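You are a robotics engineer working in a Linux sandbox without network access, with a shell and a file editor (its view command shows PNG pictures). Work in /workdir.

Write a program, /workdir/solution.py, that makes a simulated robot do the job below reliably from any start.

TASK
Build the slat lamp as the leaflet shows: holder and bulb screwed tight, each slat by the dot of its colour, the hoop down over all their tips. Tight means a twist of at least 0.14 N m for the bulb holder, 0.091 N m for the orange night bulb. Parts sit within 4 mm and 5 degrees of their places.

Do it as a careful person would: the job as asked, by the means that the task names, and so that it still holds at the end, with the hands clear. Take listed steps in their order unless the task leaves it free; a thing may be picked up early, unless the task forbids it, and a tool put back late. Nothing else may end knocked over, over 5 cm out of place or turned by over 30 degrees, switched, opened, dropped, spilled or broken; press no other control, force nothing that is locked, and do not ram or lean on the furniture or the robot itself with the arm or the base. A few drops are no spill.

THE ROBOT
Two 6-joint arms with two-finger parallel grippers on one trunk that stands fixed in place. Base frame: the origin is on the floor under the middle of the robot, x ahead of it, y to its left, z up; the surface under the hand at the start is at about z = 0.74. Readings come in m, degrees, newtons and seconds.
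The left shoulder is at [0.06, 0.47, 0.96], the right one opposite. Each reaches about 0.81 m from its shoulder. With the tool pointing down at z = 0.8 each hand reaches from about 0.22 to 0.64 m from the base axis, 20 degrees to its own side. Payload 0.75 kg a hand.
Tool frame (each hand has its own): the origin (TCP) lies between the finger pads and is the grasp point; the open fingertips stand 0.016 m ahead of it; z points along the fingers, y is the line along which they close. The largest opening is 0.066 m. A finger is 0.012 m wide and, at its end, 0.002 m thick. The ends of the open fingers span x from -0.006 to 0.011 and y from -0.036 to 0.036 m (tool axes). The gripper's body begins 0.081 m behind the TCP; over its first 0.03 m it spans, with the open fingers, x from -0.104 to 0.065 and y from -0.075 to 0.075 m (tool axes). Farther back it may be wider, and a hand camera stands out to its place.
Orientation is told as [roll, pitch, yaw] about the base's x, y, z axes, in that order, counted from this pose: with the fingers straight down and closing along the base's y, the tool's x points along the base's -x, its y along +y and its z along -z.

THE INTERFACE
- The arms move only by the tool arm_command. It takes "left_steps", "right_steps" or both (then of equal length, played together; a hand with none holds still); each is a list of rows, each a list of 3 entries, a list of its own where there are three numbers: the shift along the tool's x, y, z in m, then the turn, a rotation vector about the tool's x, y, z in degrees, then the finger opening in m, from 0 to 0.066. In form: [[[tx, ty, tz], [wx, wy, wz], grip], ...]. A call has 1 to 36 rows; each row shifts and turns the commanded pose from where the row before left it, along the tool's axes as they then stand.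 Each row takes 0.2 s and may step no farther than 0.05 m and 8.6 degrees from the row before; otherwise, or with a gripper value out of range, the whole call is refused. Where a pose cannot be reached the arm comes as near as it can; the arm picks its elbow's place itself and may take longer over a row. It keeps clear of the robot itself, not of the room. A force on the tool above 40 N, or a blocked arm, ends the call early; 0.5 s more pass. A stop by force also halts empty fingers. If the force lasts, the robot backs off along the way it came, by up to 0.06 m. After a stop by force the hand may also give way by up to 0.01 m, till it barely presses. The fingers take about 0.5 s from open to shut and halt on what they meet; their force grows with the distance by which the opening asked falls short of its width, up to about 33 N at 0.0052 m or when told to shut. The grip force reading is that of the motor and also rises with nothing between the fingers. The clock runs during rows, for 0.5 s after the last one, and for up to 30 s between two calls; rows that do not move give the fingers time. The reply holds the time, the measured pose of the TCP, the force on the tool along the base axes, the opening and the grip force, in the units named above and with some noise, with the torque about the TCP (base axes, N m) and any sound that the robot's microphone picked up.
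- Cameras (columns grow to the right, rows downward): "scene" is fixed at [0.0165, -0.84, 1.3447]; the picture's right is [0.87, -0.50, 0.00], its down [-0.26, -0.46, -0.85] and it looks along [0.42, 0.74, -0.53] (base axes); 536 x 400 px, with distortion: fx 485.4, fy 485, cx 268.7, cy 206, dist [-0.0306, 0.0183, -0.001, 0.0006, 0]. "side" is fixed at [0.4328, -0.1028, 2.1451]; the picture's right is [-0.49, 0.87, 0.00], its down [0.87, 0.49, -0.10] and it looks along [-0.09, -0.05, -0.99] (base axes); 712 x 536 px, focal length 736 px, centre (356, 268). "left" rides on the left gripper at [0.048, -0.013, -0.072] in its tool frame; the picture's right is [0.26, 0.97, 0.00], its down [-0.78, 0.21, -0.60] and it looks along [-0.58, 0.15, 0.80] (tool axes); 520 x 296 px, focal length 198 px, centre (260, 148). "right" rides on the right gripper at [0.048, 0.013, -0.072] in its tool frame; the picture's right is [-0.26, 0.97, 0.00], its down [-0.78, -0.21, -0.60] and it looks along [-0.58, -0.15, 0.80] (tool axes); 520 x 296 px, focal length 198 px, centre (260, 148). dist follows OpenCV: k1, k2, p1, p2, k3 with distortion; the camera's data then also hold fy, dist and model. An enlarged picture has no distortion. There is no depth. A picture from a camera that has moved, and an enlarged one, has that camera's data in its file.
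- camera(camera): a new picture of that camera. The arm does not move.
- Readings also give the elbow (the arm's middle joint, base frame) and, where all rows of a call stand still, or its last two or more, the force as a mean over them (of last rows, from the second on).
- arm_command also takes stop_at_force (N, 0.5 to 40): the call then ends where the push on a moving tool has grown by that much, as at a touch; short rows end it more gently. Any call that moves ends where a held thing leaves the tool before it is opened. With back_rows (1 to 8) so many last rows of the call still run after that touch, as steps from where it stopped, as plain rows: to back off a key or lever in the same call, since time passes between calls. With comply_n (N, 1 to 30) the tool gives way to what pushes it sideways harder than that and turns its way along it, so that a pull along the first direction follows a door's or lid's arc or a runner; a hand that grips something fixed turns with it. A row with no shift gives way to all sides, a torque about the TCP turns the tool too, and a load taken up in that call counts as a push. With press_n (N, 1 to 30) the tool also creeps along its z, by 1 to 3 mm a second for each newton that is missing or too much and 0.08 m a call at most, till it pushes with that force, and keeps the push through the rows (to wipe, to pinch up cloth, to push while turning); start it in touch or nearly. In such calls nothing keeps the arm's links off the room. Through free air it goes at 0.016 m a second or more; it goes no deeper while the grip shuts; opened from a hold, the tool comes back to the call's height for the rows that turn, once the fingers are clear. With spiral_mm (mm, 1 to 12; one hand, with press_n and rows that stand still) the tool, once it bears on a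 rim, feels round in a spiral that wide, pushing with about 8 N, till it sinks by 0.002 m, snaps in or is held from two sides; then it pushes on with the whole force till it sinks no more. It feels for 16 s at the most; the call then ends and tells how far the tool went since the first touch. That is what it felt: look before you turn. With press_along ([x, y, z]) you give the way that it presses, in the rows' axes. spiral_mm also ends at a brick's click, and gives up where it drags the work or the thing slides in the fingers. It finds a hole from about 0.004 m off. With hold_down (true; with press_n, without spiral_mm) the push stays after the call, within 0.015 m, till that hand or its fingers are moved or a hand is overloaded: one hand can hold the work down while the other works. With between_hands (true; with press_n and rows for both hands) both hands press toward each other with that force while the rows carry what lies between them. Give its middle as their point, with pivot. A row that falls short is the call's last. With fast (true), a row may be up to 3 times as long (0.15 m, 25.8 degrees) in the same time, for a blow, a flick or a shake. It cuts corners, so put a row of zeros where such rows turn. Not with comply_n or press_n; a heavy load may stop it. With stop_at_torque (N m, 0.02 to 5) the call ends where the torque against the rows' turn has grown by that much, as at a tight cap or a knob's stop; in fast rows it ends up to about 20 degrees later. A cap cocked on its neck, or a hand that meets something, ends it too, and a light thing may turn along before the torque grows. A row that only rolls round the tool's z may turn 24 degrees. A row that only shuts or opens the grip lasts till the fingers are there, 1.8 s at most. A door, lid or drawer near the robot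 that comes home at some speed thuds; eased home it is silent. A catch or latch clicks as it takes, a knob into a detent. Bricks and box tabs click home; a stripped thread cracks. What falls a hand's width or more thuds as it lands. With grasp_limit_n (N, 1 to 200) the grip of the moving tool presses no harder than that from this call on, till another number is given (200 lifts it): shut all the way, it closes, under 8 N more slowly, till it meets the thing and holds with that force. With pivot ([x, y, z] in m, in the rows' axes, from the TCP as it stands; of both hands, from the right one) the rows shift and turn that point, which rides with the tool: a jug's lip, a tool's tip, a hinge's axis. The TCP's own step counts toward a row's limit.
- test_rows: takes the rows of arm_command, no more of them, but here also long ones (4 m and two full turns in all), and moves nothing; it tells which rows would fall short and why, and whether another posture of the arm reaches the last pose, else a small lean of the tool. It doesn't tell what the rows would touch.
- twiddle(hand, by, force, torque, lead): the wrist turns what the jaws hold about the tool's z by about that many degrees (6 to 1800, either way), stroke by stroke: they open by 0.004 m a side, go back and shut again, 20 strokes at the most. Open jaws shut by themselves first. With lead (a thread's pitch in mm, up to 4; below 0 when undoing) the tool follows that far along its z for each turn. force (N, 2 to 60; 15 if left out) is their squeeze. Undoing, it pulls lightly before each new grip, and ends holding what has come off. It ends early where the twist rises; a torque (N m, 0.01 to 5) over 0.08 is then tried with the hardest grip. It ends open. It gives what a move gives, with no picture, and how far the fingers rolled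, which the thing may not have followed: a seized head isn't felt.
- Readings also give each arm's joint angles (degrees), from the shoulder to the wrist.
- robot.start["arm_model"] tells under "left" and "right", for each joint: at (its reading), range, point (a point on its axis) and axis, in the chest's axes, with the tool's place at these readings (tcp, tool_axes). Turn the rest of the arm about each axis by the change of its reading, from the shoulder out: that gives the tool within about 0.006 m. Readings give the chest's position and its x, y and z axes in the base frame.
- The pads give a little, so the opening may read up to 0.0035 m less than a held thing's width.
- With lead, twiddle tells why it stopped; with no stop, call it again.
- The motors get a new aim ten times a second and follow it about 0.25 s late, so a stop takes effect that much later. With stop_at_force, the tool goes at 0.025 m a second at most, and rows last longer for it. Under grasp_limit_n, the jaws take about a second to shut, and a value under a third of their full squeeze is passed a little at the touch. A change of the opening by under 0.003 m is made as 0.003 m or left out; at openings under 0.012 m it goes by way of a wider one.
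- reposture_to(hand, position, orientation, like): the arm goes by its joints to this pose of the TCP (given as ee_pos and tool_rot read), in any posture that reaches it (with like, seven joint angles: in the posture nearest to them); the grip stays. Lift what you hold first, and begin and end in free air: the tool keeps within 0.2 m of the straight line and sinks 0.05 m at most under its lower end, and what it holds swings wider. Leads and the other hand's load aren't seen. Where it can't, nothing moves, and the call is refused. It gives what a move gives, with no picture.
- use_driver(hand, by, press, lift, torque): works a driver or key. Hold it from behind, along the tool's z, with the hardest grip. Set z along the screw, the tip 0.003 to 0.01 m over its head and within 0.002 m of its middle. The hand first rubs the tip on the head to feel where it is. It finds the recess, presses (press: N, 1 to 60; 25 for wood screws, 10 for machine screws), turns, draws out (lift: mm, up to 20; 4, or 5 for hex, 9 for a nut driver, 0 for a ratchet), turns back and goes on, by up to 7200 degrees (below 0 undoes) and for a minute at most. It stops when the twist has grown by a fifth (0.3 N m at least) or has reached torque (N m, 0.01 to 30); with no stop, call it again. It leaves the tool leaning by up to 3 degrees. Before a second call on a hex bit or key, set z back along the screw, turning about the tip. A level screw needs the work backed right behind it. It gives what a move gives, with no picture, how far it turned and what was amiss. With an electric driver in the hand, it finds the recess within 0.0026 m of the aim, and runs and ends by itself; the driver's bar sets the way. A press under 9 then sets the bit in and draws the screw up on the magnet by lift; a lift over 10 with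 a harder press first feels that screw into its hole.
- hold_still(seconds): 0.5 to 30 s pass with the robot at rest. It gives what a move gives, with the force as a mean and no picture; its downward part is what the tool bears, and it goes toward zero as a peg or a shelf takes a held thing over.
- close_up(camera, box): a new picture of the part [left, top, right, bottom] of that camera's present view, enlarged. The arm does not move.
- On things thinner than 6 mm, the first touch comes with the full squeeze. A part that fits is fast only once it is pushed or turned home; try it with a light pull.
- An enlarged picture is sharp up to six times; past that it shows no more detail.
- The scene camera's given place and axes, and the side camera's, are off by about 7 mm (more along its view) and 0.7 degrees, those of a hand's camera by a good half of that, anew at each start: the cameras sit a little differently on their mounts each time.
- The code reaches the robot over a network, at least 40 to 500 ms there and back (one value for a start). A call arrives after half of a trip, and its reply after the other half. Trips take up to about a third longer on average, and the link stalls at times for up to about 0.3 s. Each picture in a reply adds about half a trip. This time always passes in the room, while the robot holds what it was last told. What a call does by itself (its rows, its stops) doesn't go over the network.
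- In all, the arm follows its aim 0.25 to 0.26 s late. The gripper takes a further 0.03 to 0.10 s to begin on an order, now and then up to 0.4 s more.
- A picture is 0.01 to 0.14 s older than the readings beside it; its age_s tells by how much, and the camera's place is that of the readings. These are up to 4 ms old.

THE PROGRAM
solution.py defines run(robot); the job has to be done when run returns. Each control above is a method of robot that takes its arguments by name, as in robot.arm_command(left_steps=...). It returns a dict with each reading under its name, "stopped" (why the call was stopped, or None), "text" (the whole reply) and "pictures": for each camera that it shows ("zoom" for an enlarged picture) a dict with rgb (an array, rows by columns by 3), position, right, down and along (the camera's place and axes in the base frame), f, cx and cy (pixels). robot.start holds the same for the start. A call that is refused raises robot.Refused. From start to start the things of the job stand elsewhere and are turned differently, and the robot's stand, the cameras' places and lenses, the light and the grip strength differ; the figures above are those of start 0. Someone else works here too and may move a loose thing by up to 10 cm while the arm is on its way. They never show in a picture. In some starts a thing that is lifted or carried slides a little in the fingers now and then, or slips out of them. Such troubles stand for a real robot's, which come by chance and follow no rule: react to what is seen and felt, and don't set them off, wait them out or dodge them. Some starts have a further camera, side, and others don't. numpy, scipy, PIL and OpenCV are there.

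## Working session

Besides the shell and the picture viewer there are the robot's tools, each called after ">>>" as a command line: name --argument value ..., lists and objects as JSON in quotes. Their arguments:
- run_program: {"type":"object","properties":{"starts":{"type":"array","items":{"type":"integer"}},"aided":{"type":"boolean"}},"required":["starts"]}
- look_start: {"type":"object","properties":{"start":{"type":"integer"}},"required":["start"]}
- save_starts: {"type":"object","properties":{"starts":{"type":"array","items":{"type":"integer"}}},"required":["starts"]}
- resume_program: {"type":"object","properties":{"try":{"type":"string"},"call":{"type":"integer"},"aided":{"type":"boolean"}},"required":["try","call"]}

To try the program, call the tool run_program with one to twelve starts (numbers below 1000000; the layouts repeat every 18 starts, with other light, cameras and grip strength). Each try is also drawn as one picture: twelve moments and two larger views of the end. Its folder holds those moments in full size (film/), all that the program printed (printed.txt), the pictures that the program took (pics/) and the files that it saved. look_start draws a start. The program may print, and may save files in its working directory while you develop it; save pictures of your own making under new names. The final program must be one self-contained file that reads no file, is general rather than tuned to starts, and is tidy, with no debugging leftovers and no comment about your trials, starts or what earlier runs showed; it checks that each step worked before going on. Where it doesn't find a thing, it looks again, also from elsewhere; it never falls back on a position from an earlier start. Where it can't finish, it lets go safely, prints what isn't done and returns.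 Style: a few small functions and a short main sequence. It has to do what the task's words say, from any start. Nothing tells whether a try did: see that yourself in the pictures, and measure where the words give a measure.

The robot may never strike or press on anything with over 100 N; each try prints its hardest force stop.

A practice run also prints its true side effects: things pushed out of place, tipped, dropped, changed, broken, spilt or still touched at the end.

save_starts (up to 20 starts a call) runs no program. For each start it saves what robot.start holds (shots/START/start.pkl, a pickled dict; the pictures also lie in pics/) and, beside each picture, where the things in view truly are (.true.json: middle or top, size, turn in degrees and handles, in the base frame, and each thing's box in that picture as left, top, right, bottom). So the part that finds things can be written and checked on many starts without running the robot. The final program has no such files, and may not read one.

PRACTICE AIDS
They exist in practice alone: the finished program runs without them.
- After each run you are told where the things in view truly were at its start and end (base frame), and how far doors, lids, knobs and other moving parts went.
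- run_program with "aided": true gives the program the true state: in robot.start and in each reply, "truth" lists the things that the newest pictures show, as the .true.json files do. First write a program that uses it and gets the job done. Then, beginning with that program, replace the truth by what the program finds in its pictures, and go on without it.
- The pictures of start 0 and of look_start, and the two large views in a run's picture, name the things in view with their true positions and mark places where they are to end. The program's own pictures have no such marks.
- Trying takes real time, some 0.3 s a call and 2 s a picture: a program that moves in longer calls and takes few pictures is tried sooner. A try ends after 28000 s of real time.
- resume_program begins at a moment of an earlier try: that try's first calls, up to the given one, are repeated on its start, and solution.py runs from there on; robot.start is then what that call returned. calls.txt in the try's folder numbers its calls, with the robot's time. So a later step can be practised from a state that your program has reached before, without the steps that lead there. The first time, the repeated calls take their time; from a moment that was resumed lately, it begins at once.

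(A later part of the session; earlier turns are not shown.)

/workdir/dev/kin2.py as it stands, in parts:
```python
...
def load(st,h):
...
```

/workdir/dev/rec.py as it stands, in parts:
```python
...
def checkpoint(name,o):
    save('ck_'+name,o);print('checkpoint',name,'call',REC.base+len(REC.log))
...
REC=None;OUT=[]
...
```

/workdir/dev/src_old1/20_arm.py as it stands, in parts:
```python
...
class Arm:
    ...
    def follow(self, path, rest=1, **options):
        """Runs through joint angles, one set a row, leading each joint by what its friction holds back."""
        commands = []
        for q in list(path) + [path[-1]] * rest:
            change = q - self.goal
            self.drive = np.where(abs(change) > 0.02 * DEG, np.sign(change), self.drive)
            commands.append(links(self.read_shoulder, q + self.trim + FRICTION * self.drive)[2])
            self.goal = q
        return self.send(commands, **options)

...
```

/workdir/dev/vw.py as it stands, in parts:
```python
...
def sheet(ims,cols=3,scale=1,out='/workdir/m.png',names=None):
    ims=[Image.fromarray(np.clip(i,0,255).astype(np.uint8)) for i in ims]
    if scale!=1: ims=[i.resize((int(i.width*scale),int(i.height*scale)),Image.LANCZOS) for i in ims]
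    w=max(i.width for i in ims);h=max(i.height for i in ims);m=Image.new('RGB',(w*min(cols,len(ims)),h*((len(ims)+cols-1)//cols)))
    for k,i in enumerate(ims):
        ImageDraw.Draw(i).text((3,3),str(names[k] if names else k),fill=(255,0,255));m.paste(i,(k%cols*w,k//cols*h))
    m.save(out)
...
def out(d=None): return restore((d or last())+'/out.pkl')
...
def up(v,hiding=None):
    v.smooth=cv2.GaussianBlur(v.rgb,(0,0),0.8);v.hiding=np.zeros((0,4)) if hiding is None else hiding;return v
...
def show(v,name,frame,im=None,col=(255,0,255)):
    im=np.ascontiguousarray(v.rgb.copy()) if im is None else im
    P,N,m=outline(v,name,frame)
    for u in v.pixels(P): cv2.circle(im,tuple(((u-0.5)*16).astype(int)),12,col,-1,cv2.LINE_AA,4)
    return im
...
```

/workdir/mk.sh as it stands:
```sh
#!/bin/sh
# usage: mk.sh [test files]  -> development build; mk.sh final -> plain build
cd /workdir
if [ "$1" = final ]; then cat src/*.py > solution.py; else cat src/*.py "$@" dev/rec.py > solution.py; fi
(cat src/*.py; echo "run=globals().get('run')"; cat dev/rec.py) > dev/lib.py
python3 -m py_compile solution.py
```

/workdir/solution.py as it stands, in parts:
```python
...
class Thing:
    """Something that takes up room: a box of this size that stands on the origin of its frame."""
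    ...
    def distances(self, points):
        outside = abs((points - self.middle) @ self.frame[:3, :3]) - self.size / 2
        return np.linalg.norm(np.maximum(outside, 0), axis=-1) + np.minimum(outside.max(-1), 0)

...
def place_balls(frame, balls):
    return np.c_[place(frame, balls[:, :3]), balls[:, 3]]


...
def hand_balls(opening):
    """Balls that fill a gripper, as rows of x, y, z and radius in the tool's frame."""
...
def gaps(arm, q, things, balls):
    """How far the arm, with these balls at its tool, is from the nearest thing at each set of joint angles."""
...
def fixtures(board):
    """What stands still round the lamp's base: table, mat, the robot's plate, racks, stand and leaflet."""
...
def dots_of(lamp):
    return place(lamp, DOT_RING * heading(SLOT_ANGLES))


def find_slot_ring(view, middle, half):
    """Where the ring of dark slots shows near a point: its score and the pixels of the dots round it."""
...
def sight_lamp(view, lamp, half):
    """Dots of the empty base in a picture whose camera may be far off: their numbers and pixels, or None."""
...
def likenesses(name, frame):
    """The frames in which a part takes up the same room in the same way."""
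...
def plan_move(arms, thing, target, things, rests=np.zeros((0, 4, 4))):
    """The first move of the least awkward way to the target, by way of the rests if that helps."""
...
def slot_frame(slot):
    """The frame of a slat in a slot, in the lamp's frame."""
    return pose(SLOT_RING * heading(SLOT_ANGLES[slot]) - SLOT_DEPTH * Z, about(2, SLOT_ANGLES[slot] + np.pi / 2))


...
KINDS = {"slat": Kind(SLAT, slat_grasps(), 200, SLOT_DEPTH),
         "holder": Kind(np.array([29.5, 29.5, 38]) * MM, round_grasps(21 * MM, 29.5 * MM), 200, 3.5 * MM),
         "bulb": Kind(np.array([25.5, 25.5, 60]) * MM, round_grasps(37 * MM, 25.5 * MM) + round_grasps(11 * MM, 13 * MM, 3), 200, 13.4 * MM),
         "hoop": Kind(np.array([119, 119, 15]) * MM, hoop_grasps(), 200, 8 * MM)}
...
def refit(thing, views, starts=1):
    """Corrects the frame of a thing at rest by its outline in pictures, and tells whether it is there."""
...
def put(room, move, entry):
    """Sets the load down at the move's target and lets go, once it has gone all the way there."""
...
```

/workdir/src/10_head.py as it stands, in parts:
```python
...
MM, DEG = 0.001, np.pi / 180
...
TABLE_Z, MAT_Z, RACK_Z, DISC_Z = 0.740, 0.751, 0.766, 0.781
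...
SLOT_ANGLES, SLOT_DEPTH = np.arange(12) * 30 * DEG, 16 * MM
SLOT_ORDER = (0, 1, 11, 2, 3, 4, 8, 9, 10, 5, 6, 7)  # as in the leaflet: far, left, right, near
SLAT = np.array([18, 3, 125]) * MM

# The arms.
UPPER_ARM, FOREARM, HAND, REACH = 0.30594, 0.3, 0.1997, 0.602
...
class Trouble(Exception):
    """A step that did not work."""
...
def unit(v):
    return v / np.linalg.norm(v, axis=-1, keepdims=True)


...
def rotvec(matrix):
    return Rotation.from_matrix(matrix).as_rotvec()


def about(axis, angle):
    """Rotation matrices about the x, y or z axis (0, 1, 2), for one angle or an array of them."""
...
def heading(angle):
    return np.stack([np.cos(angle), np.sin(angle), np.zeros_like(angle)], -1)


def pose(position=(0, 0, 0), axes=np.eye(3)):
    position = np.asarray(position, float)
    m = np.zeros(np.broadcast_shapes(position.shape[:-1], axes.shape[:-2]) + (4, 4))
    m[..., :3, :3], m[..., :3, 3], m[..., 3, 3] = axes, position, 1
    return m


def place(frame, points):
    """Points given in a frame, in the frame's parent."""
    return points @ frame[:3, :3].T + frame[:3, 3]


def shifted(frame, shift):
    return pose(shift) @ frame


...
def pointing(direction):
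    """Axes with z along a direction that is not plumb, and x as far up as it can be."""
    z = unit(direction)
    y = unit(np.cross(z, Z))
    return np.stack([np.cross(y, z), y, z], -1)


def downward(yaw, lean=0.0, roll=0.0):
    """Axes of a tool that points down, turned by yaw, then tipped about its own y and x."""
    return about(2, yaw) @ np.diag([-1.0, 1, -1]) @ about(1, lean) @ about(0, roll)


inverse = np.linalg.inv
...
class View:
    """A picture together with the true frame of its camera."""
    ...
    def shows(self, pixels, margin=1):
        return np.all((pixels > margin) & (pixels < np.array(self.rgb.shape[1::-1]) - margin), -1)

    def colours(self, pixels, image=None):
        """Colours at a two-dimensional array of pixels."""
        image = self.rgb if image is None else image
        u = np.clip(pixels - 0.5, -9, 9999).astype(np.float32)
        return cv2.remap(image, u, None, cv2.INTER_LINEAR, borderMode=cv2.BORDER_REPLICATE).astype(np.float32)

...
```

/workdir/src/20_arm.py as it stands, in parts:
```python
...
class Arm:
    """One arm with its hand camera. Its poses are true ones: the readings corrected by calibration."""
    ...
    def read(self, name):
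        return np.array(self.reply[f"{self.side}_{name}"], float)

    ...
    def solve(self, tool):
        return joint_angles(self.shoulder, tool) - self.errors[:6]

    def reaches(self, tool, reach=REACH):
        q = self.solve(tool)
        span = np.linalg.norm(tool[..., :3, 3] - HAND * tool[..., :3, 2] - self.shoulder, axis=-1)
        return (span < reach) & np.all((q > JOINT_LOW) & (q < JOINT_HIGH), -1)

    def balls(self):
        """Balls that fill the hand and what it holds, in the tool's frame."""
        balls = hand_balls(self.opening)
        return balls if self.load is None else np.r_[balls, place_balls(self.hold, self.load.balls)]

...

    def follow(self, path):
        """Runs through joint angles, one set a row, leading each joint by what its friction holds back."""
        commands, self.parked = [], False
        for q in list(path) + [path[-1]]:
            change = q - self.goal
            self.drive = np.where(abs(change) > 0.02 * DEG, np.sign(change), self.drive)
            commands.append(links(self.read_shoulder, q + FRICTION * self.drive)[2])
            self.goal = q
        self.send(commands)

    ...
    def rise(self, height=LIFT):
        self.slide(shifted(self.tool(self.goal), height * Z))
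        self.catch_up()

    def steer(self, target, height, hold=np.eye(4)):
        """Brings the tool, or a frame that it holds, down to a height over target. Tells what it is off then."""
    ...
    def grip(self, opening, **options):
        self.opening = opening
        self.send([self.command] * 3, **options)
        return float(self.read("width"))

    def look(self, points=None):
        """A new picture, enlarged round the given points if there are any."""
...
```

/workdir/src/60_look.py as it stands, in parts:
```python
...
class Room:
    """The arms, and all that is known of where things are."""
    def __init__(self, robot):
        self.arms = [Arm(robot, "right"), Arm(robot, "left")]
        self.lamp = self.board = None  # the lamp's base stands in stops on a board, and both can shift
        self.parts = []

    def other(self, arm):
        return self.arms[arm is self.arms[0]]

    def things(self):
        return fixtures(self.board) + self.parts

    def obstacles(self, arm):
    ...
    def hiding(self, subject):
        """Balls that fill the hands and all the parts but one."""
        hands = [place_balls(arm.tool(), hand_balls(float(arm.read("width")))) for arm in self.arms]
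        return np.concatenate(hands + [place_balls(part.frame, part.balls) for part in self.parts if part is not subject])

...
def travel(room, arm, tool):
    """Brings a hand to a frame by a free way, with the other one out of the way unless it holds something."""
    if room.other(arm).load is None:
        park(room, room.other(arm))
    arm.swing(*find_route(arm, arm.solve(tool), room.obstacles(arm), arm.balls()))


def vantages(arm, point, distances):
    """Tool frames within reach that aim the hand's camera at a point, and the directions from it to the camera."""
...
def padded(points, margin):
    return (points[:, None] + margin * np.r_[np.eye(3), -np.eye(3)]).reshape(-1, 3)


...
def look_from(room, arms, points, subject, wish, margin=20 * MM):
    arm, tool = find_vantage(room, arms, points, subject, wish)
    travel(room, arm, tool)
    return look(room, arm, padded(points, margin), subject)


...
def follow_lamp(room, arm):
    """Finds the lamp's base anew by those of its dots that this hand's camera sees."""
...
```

```bash
cd /workdir && python3 - <<'E'
s=open('src/20_arm.py').read()
s=s.replace('''        balls = hand_balls(self.opening)
        return balls if self.load is None else np.r_[balls, place_balls(self.hold, self.load.balls)]''','''        if self.load is None:
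            return hand_balls(self.opening)
        return np.r_[hand_balls(self.read("width")), place_balls(self.hold, self.load.balls)]''')
s=s.replace('''    def follow(self, path):''','''    def follow(self, path, rest=1):''').replace("[path[-1]]:","[path[-1]] * rest:")
s=s.replace('return float(self.read("width"))','return self.read("width")')
open('src/20_arm.py','w').write(s)
s=open('src/60_look.py').read()
s=s.replace('float(arm.read("width"))','arm.read("width")')
s=s.replace('''        self.lamp = self.board = None  # the lamp's base stands in stops on a board, and both can shift
''','''        self.lamp = self.board = None  # the lamp's base stands in stops on a board, and both can shift
        self.dot_colours = None
''')
s=s.replace('''        return fixtures(self.board) + self.parts
''','''        if self.board is None:
            return [Thing("all that stands about", pose([0.6, 0, TABLE_Z]), (2, 3, 0.18))]
        return fixtures(self.board) + self.parts
''')
open('src/60_look.py','w').write(s)
E
cat > src/65_find.py <<'E'
# ---------------------------------------------------------------- finding things

def find_lamp(room):
    """Looks down on the table from one spot after another until the ring of slots shows."""
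    for x, y in itertools.product((0.36, 0.28, 0.42), (-0.16, 0.16, -0.36, 0.36)):
        arm = room.arms[y > 0]
        travel(room, arm, pose([x, y, 1.03], downward(0.0, 15 * DEG)))
        middle = np.array([x + 0.08, y, DISC_Z])
        view = arm.look(padded(middle[None], 0.26))
        score, pixels = find_slot_ring(view, middle, 0.2)
        if score > 0.35:
            ray = view.frame[:3, :3] @ np.r_[(pixels.mean(0) - view.centre) / view.focal, 1]
            lamp = pose(view.frame[:3, 3] + ray * (DISC_Z - view.frame[2, 3]) / ray[2])
            if sight_lamp(arm.look(padded(dots_of(lamp), 30 * MM)), lamp, 30 * MM):
                room.lamp = room.board = lamp
                return arm
    raise Trouble("the lamp's base is nowhere to be seen")


def calibrate(room, arm, loose):
    """Looks at the base's dots in postures as unlike as can be, and fits the arm's errors to them."""
    tools = vantages(arm, room.lamp[:3, 3], (0.25, 0.3, 0.36, 0.43))[0]
    q = arm.solve(tools)
    things = room.things() + [Thing("slats", room.lamp, (0.6, 0.8, 0.11))]
    q = q[(gaps(arm, q, things, arm.balls()) > 40 * MM) & (abs(q[:, 3:]) < np.array([75, 115, 150]) * DEG).all(1)]
    chosen = [np.linalg.norm(q - arm.goal, axis=1).argmin()]
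    while len(chosen) < 16:
        chosen.append(np.linalg.norm((q[:, None] - q[chosen]) * [2, 1, 1, 2, 2, 1], axis=2).min(1).argmax())
    room.parts.append(things[-1])
    for k in chosen[:1] + sorted(chosen[1:10], key=lambda k: q[k, 5]) + chosen[10:]:
        travel(room, arm, arm.tool(q[k]))
        view = arm.look(padded(dots_of(room.lamp), 20 * MM if len(arm.sightings) > 1 else 70 * MM))
        dots = sight_lamp(view, room.lamp, 70 * MM if len(arm.sightings) < 2 else 30 * MM)
        if dots:
            arm.sightings.append((view, *dots))
            room.lamp = room.board = arm.calibrate(room.lamp, loose)
        if len(arm.sightings) == 10:
            break
    room.parts.pop()
    if len(arm.sightings) < 6:
        raise Trouble(f"the {arm.side} hand's camera does not see the lamp's base well enough")


def hue(colours):
    """The middle colour of some pixels without its brightness: how much redder than green and greener than blue."""
    return np.median(-np.diff(np.log(colours.reshape(-1, 3) + 8.0)), axis=0)


def name_colours(hues):
    """Sorts twelve hues into three each of the kit's four colours."""
    names = list(HUES) * 3
    scores = np.array(hues) @ np.array([HUES[name] for name in names]).T
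    return [names[k] for k in linear_sum_assignment(scores, maximize=True)[1]]


def read_dots(room, arm):
    hues = [[] for _ in SLOT_ANGLES]
    for view, numbers, pixels in arm.sightings:
        for number, pixel in zip(numbers, pixels):
            hues[number].append(hue(view.colours(pixel[None, None], view.smooth)))
    room.dot_colours = name_colours([np.median(seen, axis=0) for seen in hues])


def find_slats(room):
    """Sees each of the slats in the two racks, and its colour."""
    for x, y in itertools.product(np.arange(6) * 0.046 - 0.127, (-0.155, 0.155)):
        room.parts.append(Thing("slat", room.board @ pose([x, y, MAT_Z - DISC_Z], about(2, np.pi / 2)), SLAT))
    hues = {}
    for bearing in (225, 135, 250, 110, 200, 160):
        for rack in (room.parts[0:12:2], room.parts[1:12:2]):
            if not hues.keys() >= set(rack):
                way = unit(heading(bearing * DEG) + 0.8 * Z)
                view = look_from(room, room.arms, np.array([slat.middle for slat in rack]), None, lambda ways: -8 * ways @ way, 65 * MM)
                for slat in rack:
                    view.hiding = room.hiding(slat)
                    if refit(slat, [view], 3):
                        hues[slat] = hue(view.colours(view.pixels(place(slat.frame, np.linspace(0.3, 0.9, 15)[None, :, None] * SLAT * Z))))
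    if len(hues) < 12:
        raise Trouble("not all the slats stand in the racks")
    for slat, colour in zip(hues, name_colours(list(hues.values()))):
        slat.colour = colour


E
cat > src/80_build.py <<'E'
# ---------------------------------------------------------------- the steps of the job

def rests(room, thing):
    """Frames in which the thing can be laid on the mat clear of all else, to be taken anew."""
    spots = place(room.board, np.array([(x, y, MAT_Z - DISC_Z) for x in (-0.11, -0.03, 0.05) for y in (-0.31, -0.245, 0.245, 0.31)]))
    if thing.name == "hoop":
        frames = (pose(spots)[:, None] @ likenesses("hoop", np.eye(4))[::2]).reshape(-1, 4, 4)
    else:
        lying = pointing(heading(np.arange(12) * 30 * DEG)) @ about(2, np.pi / 2 * (thing.name == "slat"))
        frames = (pose(spots[:, None] + Z * thing.size.min() / 2, lying) @ pose(-Z * thing.size / 2)).reshape(-1, 4, 4)
    others = [other for other in room.things() if other is not thing and other.name not in ("table", "mat")]
    return np.array([frame for frame in frames if all(
        (other.distances(place(frame, thing.balls[:, :3])) - thing.balls[:, 3]).min() > 8 * MM for other in others)])


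def bring(room, thing, on_lamp):
    """Moves a part to a frame on the lamp, by way of the mat where one grasp will not do."""
    for _ in range(8):
        target = room.lamp @ on_lamp
        move = plan_move(room.arms, thing, target, room.things())
        if move.cost > 25 and not (thing.name == "slat" and thing.frame[2, 2] > 0.95 and move.cost < np.inf):
            move = plan_move(room.arms, thing, target, room.things(), rests(room, thing))
        if move.cost == np.inf:
            raise Trouble(f"the {thing.name} cannot be reached")
        home = np.linalg.norm((move.target - target)[:3, 3]) < MM
        take(room, thing, move)
        put(room, move, KINDS[thing.name].entry if home else 0)
        if home:
            thing.on_lamp = True
            return
    raise Trouble(f"the {thing.name} did not get to its place")


def screw(room, thing, seat, twist, force):
    """Turns a part down onto its thread, stroke by stroke, until it takes clearly more than the twist."""
    tools = pose(place(room.lamp, Z * (seat + thing.size[2] - 3 * MM)), downward(np.arange(72) * 5 * DEG))
    arm = next(arm for arm in room.arms if arm.reaches(shifted(tools, 40 * MM * Z)).any())
    tool = tools[abs(arm.solve(tools)[:, 5] + 130 * DEG).argmin()]
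    arm.opening = opening = thing.size[0] + 13 * MM
    travel(room, arm, shifted(tool, 40 * MM * Z))
    follow_lamp(room, arm)
    tool[:2, 3] = room.lamp[:2, 3]
    for height in np.array([20, 10, 5, 2]) * MM:
        arm.steer(tool, height)
    readings = []
    for stroke in range(9):
        if arm.grip(0, grasp_limit_n=force + 3 * max(stroke - 4, 0)) < thing.size[0] - 4 * MM:
            break
        for _ in range(22):
            arm.follow([arm.goal + np.array([0, 0, 0, 0, 0, 12]) * DEG], rest=2)
            readings.append(arm.read("wrist_torque")[2])
            if readings[-1] > np.median(readings + [0.05] * 3) + twist + 0.08:
                arm.grip(opening)
                arm.rise(35 * MM)
                thing.frame = room.lamp @ pose(seat * Z)
                return
        arm.grip(opening)
        arm.follow(arm.goal - np.outer(np.arange(1, 13), [0, 0, 0, 0, 0, 22 * DEG]))
        arm.steer(tool, 0)
    raise Trouble(f"the {thing.name} does not get tight")


def choose_slat(room, slot):
    """The slat for this slot that leaves the best ones for the later slots of its colour."""
    free = [part for part in room.parts if part.colour == room.dot_colours[slot] and not part.on_lamp]
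    things, costs = room.things(), []
    for later in SLOT_ORDER[SLOT_ORDER.index(slot):]:
        target = room.lamp @ slot_frame(later)
        if room.dot_colours[later] == room.dot_colours[slot]:
            costs.append([min(plan_move(room.arms, slat, target, things).cost, 70 - 10 * len(costs)) for slat in free])
        things = things + [Thing("slat", target, SLAT)]
    return free[linear_sum_assignment(np.square(costs))[1][0]]


E
python3 - <<'E'
s=open('/workdir/src/10_head.py').read()
s=s.replace("SLAT = np.array([18, 3, 125]) * MM\n","SLAT = np.array([18, 3, 125]) * MM\nHUES = {\"red\": (1, -0.1), \"yellow\": (-0.05, 0.85), \"green\": (-0.7, 0.4), \"blue\": (-0.35, -0.75)}  # as hue() gives them\n")
open('/workdir/src/10_head.py','w').write(s)
E
cat > dev/trace.py <<'E'
import time as _t
VERB=1
def _call(): return REC.base+len(REC.log)
def _wrap(name,post):
    f=globals()[name]
    def g(*a,**k):
        t=_t.process_time()
        try: r=f(*a,**k)
        except Trouble as e: print(f'  !{name}@{_call()}: {e}');raise
        post(r,_t.process_time()-t,*a,**k);return r
    globals()[name]=g
def _f(v,d=1): return '['+' '.join(f'{x:.{d}f}' for x in np.ravel(v))+']'
def _pf(r,t,views,name,frame,pivot,freedom,starts=1):
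    d=inverse(frame)@r[0];OUT.append(('fit',name,[_pack(v) for v in views],frame,r[0],r[1],pivot,freedom,_call()))
    if VERB>0: print(f' fit#{len(OUT)-1} {name} c{r[1]:.2f}',_f(d[:3,3]/MM),_f(rotvec(d[:3,:3])/DEG),end='')
def _pack(v):
    if not hasattr(v,'packed'): v.packed=cv2.imencode('.png',v.rgb)[1]
    return dict(png=v.packed,focal=v.focal,centre=v.centre,frame=v.frame,hiding=v.hiding.astype(np.float32))
_wrap('fit_part',_pf)
_wrap('plan_move',lambda r,t,*a,**k: t>3 and print(f' plan {t:.0f}s',end=''))
_wrap('find_route',lambda r,t,*a,**k: t>3 and print(f' route {t:.0f}s',end=''))
_take=take
def take(room,thing,move):
    T=move.source@move.grasp.tool
    print(f'\n@{_call()} take {thing.name} {thing.colour or ""} {_f((thing.middle-room.lamp[:3,3])/MM,0)} {move.arm.side[0]} cost {move.cost:.0f} lean {np.degrees(np.arcsin(-move.grasp.tool[2,0])):.0f} w{move.grasp.width/MM:.0f} ->{_f((move.target-room.lamp)[:3,3]/MM,0)}',end='')
    _take(room,thing,move);print(f' w{move.arm.read("width")/MM:.1f}',end='')
_ml=Room.move_lamp
def _move_lamp(s,l):
    d=inverse(s.lamp)@l;print(' lamp',_f(np.r_[d[:2,3]/MM,rotvec(d[:3,:3])[2]/DEG]),end='');_ml(s,l)
Room.move_lamp=_move_lamp
_st=Arm.steer;_S=[]
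def _steer(s,target,height,hold=np.eye(4)):
    m=_st(s,target,height,hold);_S.append((m+height*Z)/MM);return m
Arm.steer=_steer
_lower=lower
def lower(arm,target,entry):
    del _S[:];r=_lower(arm,target,entry);print('\n    low',r,len(_S),''.join(_f(m) for m in _S[-(5 if r else 4):]),end='');return r
_meas=measure_load
def measure_load(room,arm,watched):
    print('\n    watch' if watched else '\n    own',end='');return _meas(room,arm,watched)
E
cat > dev/t.py <<'E'
def lying(c,az,length):
    z=heading(np.array(az*DEG));return pose(np.array(c)-z*length/2,pointing(z))
def run(robot):
    room=Room(robot);T={t['name']:t for t in robot.start['truth']}
    for arm in room.arms: arm.rise(5*MM)
    first=find_lamp(room);print('lamp',room.lamp[:3,3],T['slotted lamp base']['centre'])
    for arm in(first,room.other(first)):
        calibrate(room,arm,arm is first);print(arm.side,len(arm.sightings),_call(),room.lamp[:3,3]/MM,rotvec(room.lamp[:3,:3])/DEG,arm.errors[:6]/DEG,arm.errors[6:12]/MM)
    read_dots(room,first);print(''.join(c[0] for c in room.dot_colours));checkpoint('cal',room)
    find_slats(room);print(''.join(s.colour[0] for s in room.parts))
    off=np.r_[room.lamp[:2,3]-T['slotted lamp base']['centre'][:2],0]
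    H=Thing('holder',lying(T['bulb holder']['centre']+off,23,.038),KINDS['holder'].size)
    B=Thing('bulb',lying(T['orange night bulb']['centre']+off,150,.06),KINDS['bulb'].size)
    O=Thing('hoop',pose(T['grooved hoop']['centre']+off-.0075*Z),KINDS['hoop'].size)
    room.parts+=[H,B,O];checkpoint('found',room)
E
sed -i 's#cat src/\*.py "$@" dev/rec.py#cat src/*.py dev/trace.py "$@" dev/rec.py#' mk.sh; ./mk.sh dev/t.py; grep -n "lying(" runs/013_start1/solution.py runs/012_start1/solution.py | tail -4
```

```text
runs/013_start1/solution.py:548:    g,tg=plan(w,R,H,G,cost,np.array([lying(c,az,H.size[2])]),op)
runs/013_start1/solution.py:569:    H=[t for t in w.things if t.name=='bulb holder'][0];H.frame=lying([0.307,-0.352,0.766],203,0.038);H.size=np.array([.03,.03,.038])
runs/012_start1/solution.py:517:def lying(c,az,length):
runs/012_start1/solution.py:536:    H=[t for t in w.things if t.name=='bulb holder'][0];H.frame=lying([0.307,-0.352,0.766],203,0.038);H.size=np.array([.03,.03,.038])
```

>>> run_program --starts '[1]' --aided true

```text
start 1: the program crashed; ended at 168 s after 54 calls; force stops 0; side effects: none; picture: runs/020_start1/film.png
truly, at the start (base frame, m): shade slat middle [0.324, -0.295, 0.813], turned -90.0 degrees; shade slat middle [0.278, 0.015, 0.813], turned -90.0 degrees; shade slat middle [0.416, -0.295, 0.813], turned -90.0 degrees; shade slat middle [0.462, 0.015, 0.813], turned -90.0 degrees; shade slat middle [0.37, 0.015, 0.813], turned -90.0 degrees; shade slat middle [0.462, -0.295, 0.813], turned -90.0 degrees; shade slat middle [0.508, 0.015, 0.813], turned -90.0 degrees; shade slat middle [0.278, -0.295, 0.813], turned -90.0 degrees; shade slat middle [0.508, -0.295, 0.813], turned -90.0 degrees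; shade slat middle [0.416, 0.015, 0.813], turned -90.0 degrees; shade slat middle [0.324, 0.015, 0.813], turned -90.0 degrees; shade slat middle [0.37, -0.295, 0.813], turned -90.0 degrees; grooved hoop middle [0.394, 0.231, 0.758], turned -36.0 degrees; bulb holder middle [0.307, -0.352, 0.766], turned 23.0 degrees; orange night bulb middle [0.447, -0.474, 0.763], turned -120.0 degrees; slotted lamp base middle [0.405, -0.14, 0.771], turned -90.0 degrees
truly, at the end (base frame, m): shade slat middle [0.324, -0.295, 0.813], turned -90.0 degrees; shade slat middle [0.278, 0.015, 0.813], turned -90.0 degrees; shade slat middle [0.416, -0.295, 0.813], turned -90.0 degrees; shade slat middle [0.462, 0.015, 0.813], turned -90.0 degrees; shade slat middle [0.37, 0.015, 0.813], turned -90.0 degrees; shade slat middle [0.462, -0.295, 0.813], turned -90.0 degrees; shade slat middle [0.508, 0.015, 0.813], turned -90.0 degrees; shade slat middle [0.278, -0.295, 0.813], turned -90.0 degrees; shade slat middle [0.508, -0.295, 0.813], turned -90.0 degrees; shade slat middle [0.416, 0.015, 0.813], turned -90.0 degrees; shade slat middle [0.324, 0.015, 0.813], turned -90.0 degrees; shade slat middle [0.37, -0.295, 0.813], turned -90.0 degrees; grooved hoop middle [0.394, 0.231, 0.758], turned -36.0 degrees; bulb holder middle [0.307, -0.352, 0.766], turned 23.0 degrees; orange night bulb middle [0.447, -0.474, 0.763], turned -120.0 degrees; slotted lamp base middle [0.405, -0.14, 0.771], turned -90.0 degrees
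lamp [ 0.41 -0.13  0.78] [0.405, -0.14, 0.771]
right 10 32 [ 394.27 -139.94  781.  ] [0.   0.   0.49] [ 0.   -0.27  0.54 -0.08  1.97 -0.99] [-0.   -0.    0.3   1.28 -3.3  -0.78]
left 10 54 [ 394.27 -139.94  781.  ] [0.   0.   0.49] [ 0.94 -0.05  0.24 -1.43 -0.26  4.  ] [-15.48  -2.23   2.45   0.82   1.11  -3.19]
  return _methods._mean(a, axis=axis, dtype=dtype,
  ret = ret.dtype.type(ret / rcount)
Traceback (most recent call last):
  File "solution.py", line 1210, in run
    try: _run(r)
         ~~~~^^^
  File "solution.py", line 1157, in run
    read_dots(room,first);print(''.join(c[0] for c in room.dot_colours));checkpoint('cal',room)
    ~~~~~~~~~^^^^^^^^^^^^
  File "solution.py", line 914, in read_dots
    room.dot_colours = name_colours([np.median(seen, axis=0) for seen in hues])
                       ~~~~~~~~~~~~^^^^^^^^^^^^^^^^^^^^^^^^^^^^^^^^^^^^^^^^^^^^
  File "solution.py", line 905, in name_colours
    scores = np.array(hues) @ np.array([HUES[name] for name in names]).T
             ~~~~~~~~^^^^^^
ValueError: setting an array element with a sequence. The requested array has an inhomogeneous shape after 1 dimensions. The detected shape was (12,) + inhomogeneous part.
```

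```bash
cd /workdir && python3 - <<'E'
s=open('src/65_find.py').read()
a=s.index('def read_dots'); b=s.index('def find_slats')
s=s[:a]+'''def read_dots(room, arm):
    seen = np.concatenate([view.colours(view.pixels(dots_of(room.lamp))[None], view.smooth) for view, _, _ in arm.sightings])
    room.dot_colours = name_colours([hue(seen[:, slot]) for slot in range(12)])


'''+s[b:]
open('src/65_find.py','w').write(s)
E
sed -i 's/+off,23,/+off,203,/; s/^    read_dots(room,first);/    print([s[1] for s in first.sightings][:4]);read_dots(room,first);/' dev/t.py; ./mk.sh dev/t.py
```

```text
(no output)
```

>>> run_program --starts '[1]' --aided true

```text
start 1: the program crashed; ended at 262 s after 79 calls; force stops 0; side effects: none; picture: runs/021_start1/film.png
truly, at the start (base frame, m): shade slat middle [0.324, -0.295, 0.813], turned -90.0 degrees; shade slat middle [0.278, 0.015, 0.813], turned -90.0 degrees; shade slat middle [0.416, -0.295, 0.813], turned -90.0 degrees; shade slat middle [0.462, 0.015, 0.813], turned -90.0 degrees; shade slat middle [0.37, 0.015, 0.813], turned -90.0 degrees; shade slat middle [0.462, -0.295, 0.813], turned -90.0 degrees; shade slat middle [0.508, 0.015, 0.813], turned -90.0 degrees; shade slat middle [0.278, -0.295, 0.813], turned -90.0 degrees; shade slat middle [0.508, -0.295, 0.813], turned -90.0 degrees; shade slat middle [0.416, 0.015, 0.813], turned -90.0 degrees; shade slat middle [0.324, 0.015, 0.813], turned -90.0 degrees; shade slat middle [0.37, -0.295, 0.813], turned -90.0 degrees; grooved hoop middle [0.394, 0.231, 0.758], turned -36.0 degrees; bulb holder middle [0.307, -0.352, 0.766], turned 23.0 degrees; orange night bulb middle [0.447, -0.474, 0.763], turned -120.0 degrees; slotted lamp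 base middle [0.405, -0.14, 0.771], turned -90.0 degrees
truly, at the end (base frame, m): shade slat middle [0.324, -0.295, 0.813], turned -90.0 degrees; shade slat middle [0.278, 0.015, 0.813], turned -90.0 degrees; shade slat middle [0.416, -0.295, 0.813], turned -90.0 degrees; shade slat middle [0.462, 0.015, 0.813], turned -90.0 degrees; shade slat middle [0.37, 0.015, 0.813], turned -90.0 degrees; shade slat middle [0.462, -0.295, 0.813], turned -90.0 degrees; shade slat middle [0.508, 0.015, 0.813], turned -90.0 degrees; shade slat middle [0.278, -0.295, 0.813], turned -90.0 degrees; shade slat middle [0.508, -0.295, 0.813], turned -90.0 degrees; shade slat middle [0.416, 0.015, 0.813], turned -90.0 degrees; shade slat middle [0.324, 0.015, 0.813], turned -90.0 degrees; shade slat middle [0.37, -0.295, 0.813], turned -90.0 degrees; grooved hoop middle [0.394, 0.231, 0.758], turned -36.0 degrees; bulb holder middle [0.307, -0.352, 0.766], turned 23.0 degrees; orange night bulb middle [0.447, -0.474, 0.763], turned -120.0 degrees; slotted lamp base middle [0.405, -0.14, 0.771], turned -90.0 degrees
 -2.4 0.1] [-0.3 0.5 -0.1] fit#22 slat c0.79 [-3.6 -1.1 0.0] [-3.6 -0.6 -0.4] fit#23 slat c0.85 [-0.3 -1.8 0.0] [-1.2 0.1 -0.1] fit#24 slat c0.00 [0.0 0.0 0.0] [0.0 0.0 0.0] fit#25 slat c0.86 [4.7 1.9 0.1] [-0.6 0.1 -0.5] fit#26 slat c0.86 [2.1 1.6 -0.0] [0.4 -0.9 -0.6] fit#27 slat c0.81 [3.4 2.5 -0.0] [1.2 -0.9 0.5] fit#28 slat c0.85 [0.1 -0.5 -0.1] [0.6 -1.0 0.1] fit#29 slat c0.81 [-0.5 -0.5 -0.0] [1.4 -0.6 0.2] fit#30 slat c0.00 [0.0 0.0 0.0] [0.0 0.0 0.0] fit#31 slat c0.86 [-0.1 0.2 -0.1] [-0.4 -0.4 -0.6] fit#32 slat c0.76 [6.6 4.4 0.2] [0.8 0.2 -0.5] fit#33 slat c0.85 [4.5 1.7 -0.1] [-0.3 -1.2 0.1] fit#34 slat c0.81 [4.1 -1.2 -0.2] [-0.6 -1.8 0.1] fit#35 slat c0.88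 [0.9 -0.3 0.1] [0.5 0.2 0.2] fit#36 slat c0.00 [0.0 0.0 0.0] [0.0 0.0 0.0] fit#37 slat c0.52 [-3.2 0.2 0.5] [0.2 -1.4 0.7] fit#38 slat c0.82 [-4.8 -1.6 -0.2] [-0.2 1.6 -0.1] fit#39 slat c0.85 [-3.0 -1.0 -0.0] [-0.0 0.6 -0.2] fit#40 slat c0.90 [0.7 0.5 -0.1] [0.1 0.6 -0.1] fit#41 slat c0.88 [0.5 -1.6 -0.1] [-1.3 0.5 0.1] fit#42 slat c0.87 [-0.0 -1.1 0.0] [-1.2 0.2 0.8] fit#43 slat c0.88 [0.1 -0.4 -0.0] [0.1 0.0 0.5] fit#44 slat c0.80 [-7.9 -0.8 0.2] [0.7 0.1 -0.3] fit#45 slat c0.79 [-8.0 -2.1 0.2] [0.0 0.5 -0.2] fit#46 slat c0.80 [-5.5 0.8 -0.1] [0.4 1.6 -0.1] fit#47 slat c0.81 [-2.4 -0.8 -0.0] [-1.2 0.3 -0.3] fit#48 slat c0.00 [0.0 0.0 0.0] [0.0 0.0 0.0] fit#49 slat c0.80 [-5.7 -3.3 0.0] [-0.8 -1.0 0.3] fit#50 slat c0.82 [4.9 -3.8 0.1] [-2.2 -2.1 1.0] fit#51 slat c0.84 [2.3 -3.8 0.0] [-1.6 -1.2 0.2] fit#52 slat c0.82 [-0.7 -0.6 0.1] [0.3 -0.2 0.2] fit#53 slat c0.82 [-1.1 0.7 -0.0] [-0.1 -0.3 -0.0] fit#54 slat c0.16 [-2.5 -0.1 0.1] [0.2 -1.1 0.0] fit#55 slat c0.89 [0.7 1.8 -0.0] [1.6 1.1 -0.1] fit#56 slat c0.85 [-3.4 -0.7 0.0] [0.0 2.2 -0.8] fit#57 slat c0.89 [-0.6 -1.7 0.0] [-1.2 0.5 -0.4] fit#58 slat c0.84 [-0.7 -0.8 -0.0] [-0.5 0.9 -0.2] fit#59 slat c0.83 [0.8 0.3 -0.0] [1.0 0.1 0.1]Traceback (most recent call last):
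  File "<frozen runpy>", line 203, in _run_module_as_main
  File "<frozen runpy>", line 88, in _run_code
  File "solution.py", line 1207, in run
    try: _run(r)
         ~~~~^^^
  File "solution.py", line 1155, in run
    find_slats(room);print(''.join(s.colour[0] for s in room.parts))
    ~~~~~~~~~~^^^^^^
  File "solution.py", line 929, in find_slats
    raise Trouble("not all the slats stand in the racks")
<run_path>.Trouble: not all the slats stand in the racks
```

```bash
cd /workdir && head -c 1900 runs/021_start1/printed.txt; cat >> dev/vw.py <<'E'
def unpack(d):
    v=View.__new__(View);v.rgb=cv2.imdecode(d['png'],1);v.focal,v.centre,v.frame=d['focal'],d['centre'],d['frame'];return up(v,d['hiding'].astype(float))
def fitim(o,k=0,im=None):
    v=unpack(o[2][k]);im=show(v,o[1],o[3],im,col=(0,255,255));return show(v,o[1],o[4],im)
def fits(ids,d=None,cols=3,scale=1):
    O=out(d);L=[(i,k) for i in ids for k in range(len(O[i][2]))]
    sheet([fitim(O[i],k) for i,k in L],cols,scale,names=[f'#{i} c{O[i][5]:.2f}' for i,k in L])
E
cat > /tmp/a.py <<'E'
import sys;sys.path.insert(0,'/workdir/dev')
from vw import *
O=out();ims=[]
for a in range(0,24,6):
    im=None
    for i in range(a,a+6): im=fitim(O[i],0,im)
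    ims.append(im)
sheet(ims,2,1.5)
E
rm -f m.png; python3 /tmp/a.py
```

```text
lamp [ 0.41 -0.13  0.78] [0.405, -0.14, 0.771]
right 10 32 [ 394.26 -139.86  781.  ] [0.   0.   0.46] [ 0.   -0.24  0.54 -0.07  1.94 -0.96] [-0.   -0.    0.58  1.12 -3.57 -0.75]
left 10 54 [ 394.26 -139.86  781.  ] [0.   0.   0.46] [ 0.91 -0.05  0.25 -1.42 -0.28  3.96] [-15.31  -1.99   2.61   0.03   0.53  -3.41]
[[0, 1, 2, 4, 5, 6, 7, 8, 9, 10], [0, 1, 2, 4, 5, 6, 7, 8, 9, 10], [0, 1, 2, 4, 5, 6, 7, 8, 9, 10], [0, 1, 2, 4, 5, 6, 7, 9, 10]]
gbrygbrygbry
checkpoint cal call 54
 fit#0 slat c0.00 [0.0 0.0 0.0] [0.0 0.0 0.0] fit#1 slat c0.86 [4.2 -1.5 0.1] [-1.8 0.2 0.6] fit#2 slat c0.83 [3.7 -3.9 -0.0] [-3.5 -1.8 0.4] fit#3 slat c0.81 [2.8 -3.0 0.1] [-1.1 -0.0 0.3] fit#4 slat c0.82 [-0.4 -0.2 -0.0] [-1.1 0.2 0.1] fit#5 slat c0.78 [-0.7 0.9 -0.1] [-1.5 0.2 0.1] fit#6 slat c0.00 [0.0 0.0 0.0] [0.0 0.0 0.0] fit#7 slat c0.87 [-0.4 -1.5 -0.0] [-1.8 -0.2 0.7] fit#8 slat c0.82 [3.5 -4.1 0.2] [-2.3 0.2 0.3] fit#9 slat c0.82 [2.9 -4.5 -0.1] [-2.7 -1.1 0.3] fit#10 slat c0.78 [2.8 -4.4 0.7] [0.3 1.5 0.2] fit#11 slat c0.83 [0.1 -1.3 0.0] [-0.7 0.1 0.2] fit#12 slat c0.00 [0.0 0.0 0.0] [0.0 0.0 0.0] fit#13 slat c0.89 [-2.1 1.5 0.2] [0.2 -0.8 -0.8] fit#14 slat c0.78 [-4.9 1.3 -0.2] [0.8 2.2 -0.2] fit#15 slat c0.78 [-6.9 -2.5 -0.1] [-3.3 2.1 -0.6] fit#16 slat c0.85 [0.0 -0.9 -0.1] [-2.0 0.5 -0.0] fit#17 slat c0.85 [0.7 0.4 -0.1] [-0.8 0.3 -0.1] fit#18 slat c0.00 [0.0 0.0 0.0] [0.0 0.0 0.0] fit#19 slat c0.87 [0.9 -0.2 0.1] [0.3 -0.0 -0.5] fit#20 slat c0.84 [-5.7 -3.9 0.0] [-2.3 1.2 -0.3] fit#21 slat c0.81 [-2.7 -2.4 0.1] [-0.3 0.5 -0.1] fit#22 slat c0.79 [-3.6 -1.1 0.0] [-3.6 -0.6 -0.4] fit#23 slat c0.85 [-0.3 -1.8 0.0] [-1.2 0.1 -0.1] fit#24 slat c0.00 [0.0 0.0 0.0] [0.0 0.0 0.0] fit#25 slat c0.86 [4.7 1.9 0.1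] [-0.6 0.1 -0.5] fit#26 slat c0.86 [2.1 1.6 -0.0] [0.4 -0.9 -0.6] fit#27 slat c0.81 [3.4 2.5 -0.0] [1.2 -0.9 0.5] fit#28 slat c0.85 [0.1 -0.5 -0.1] [0.6 -1.0 0.1] fit#29 slat c0.81
```

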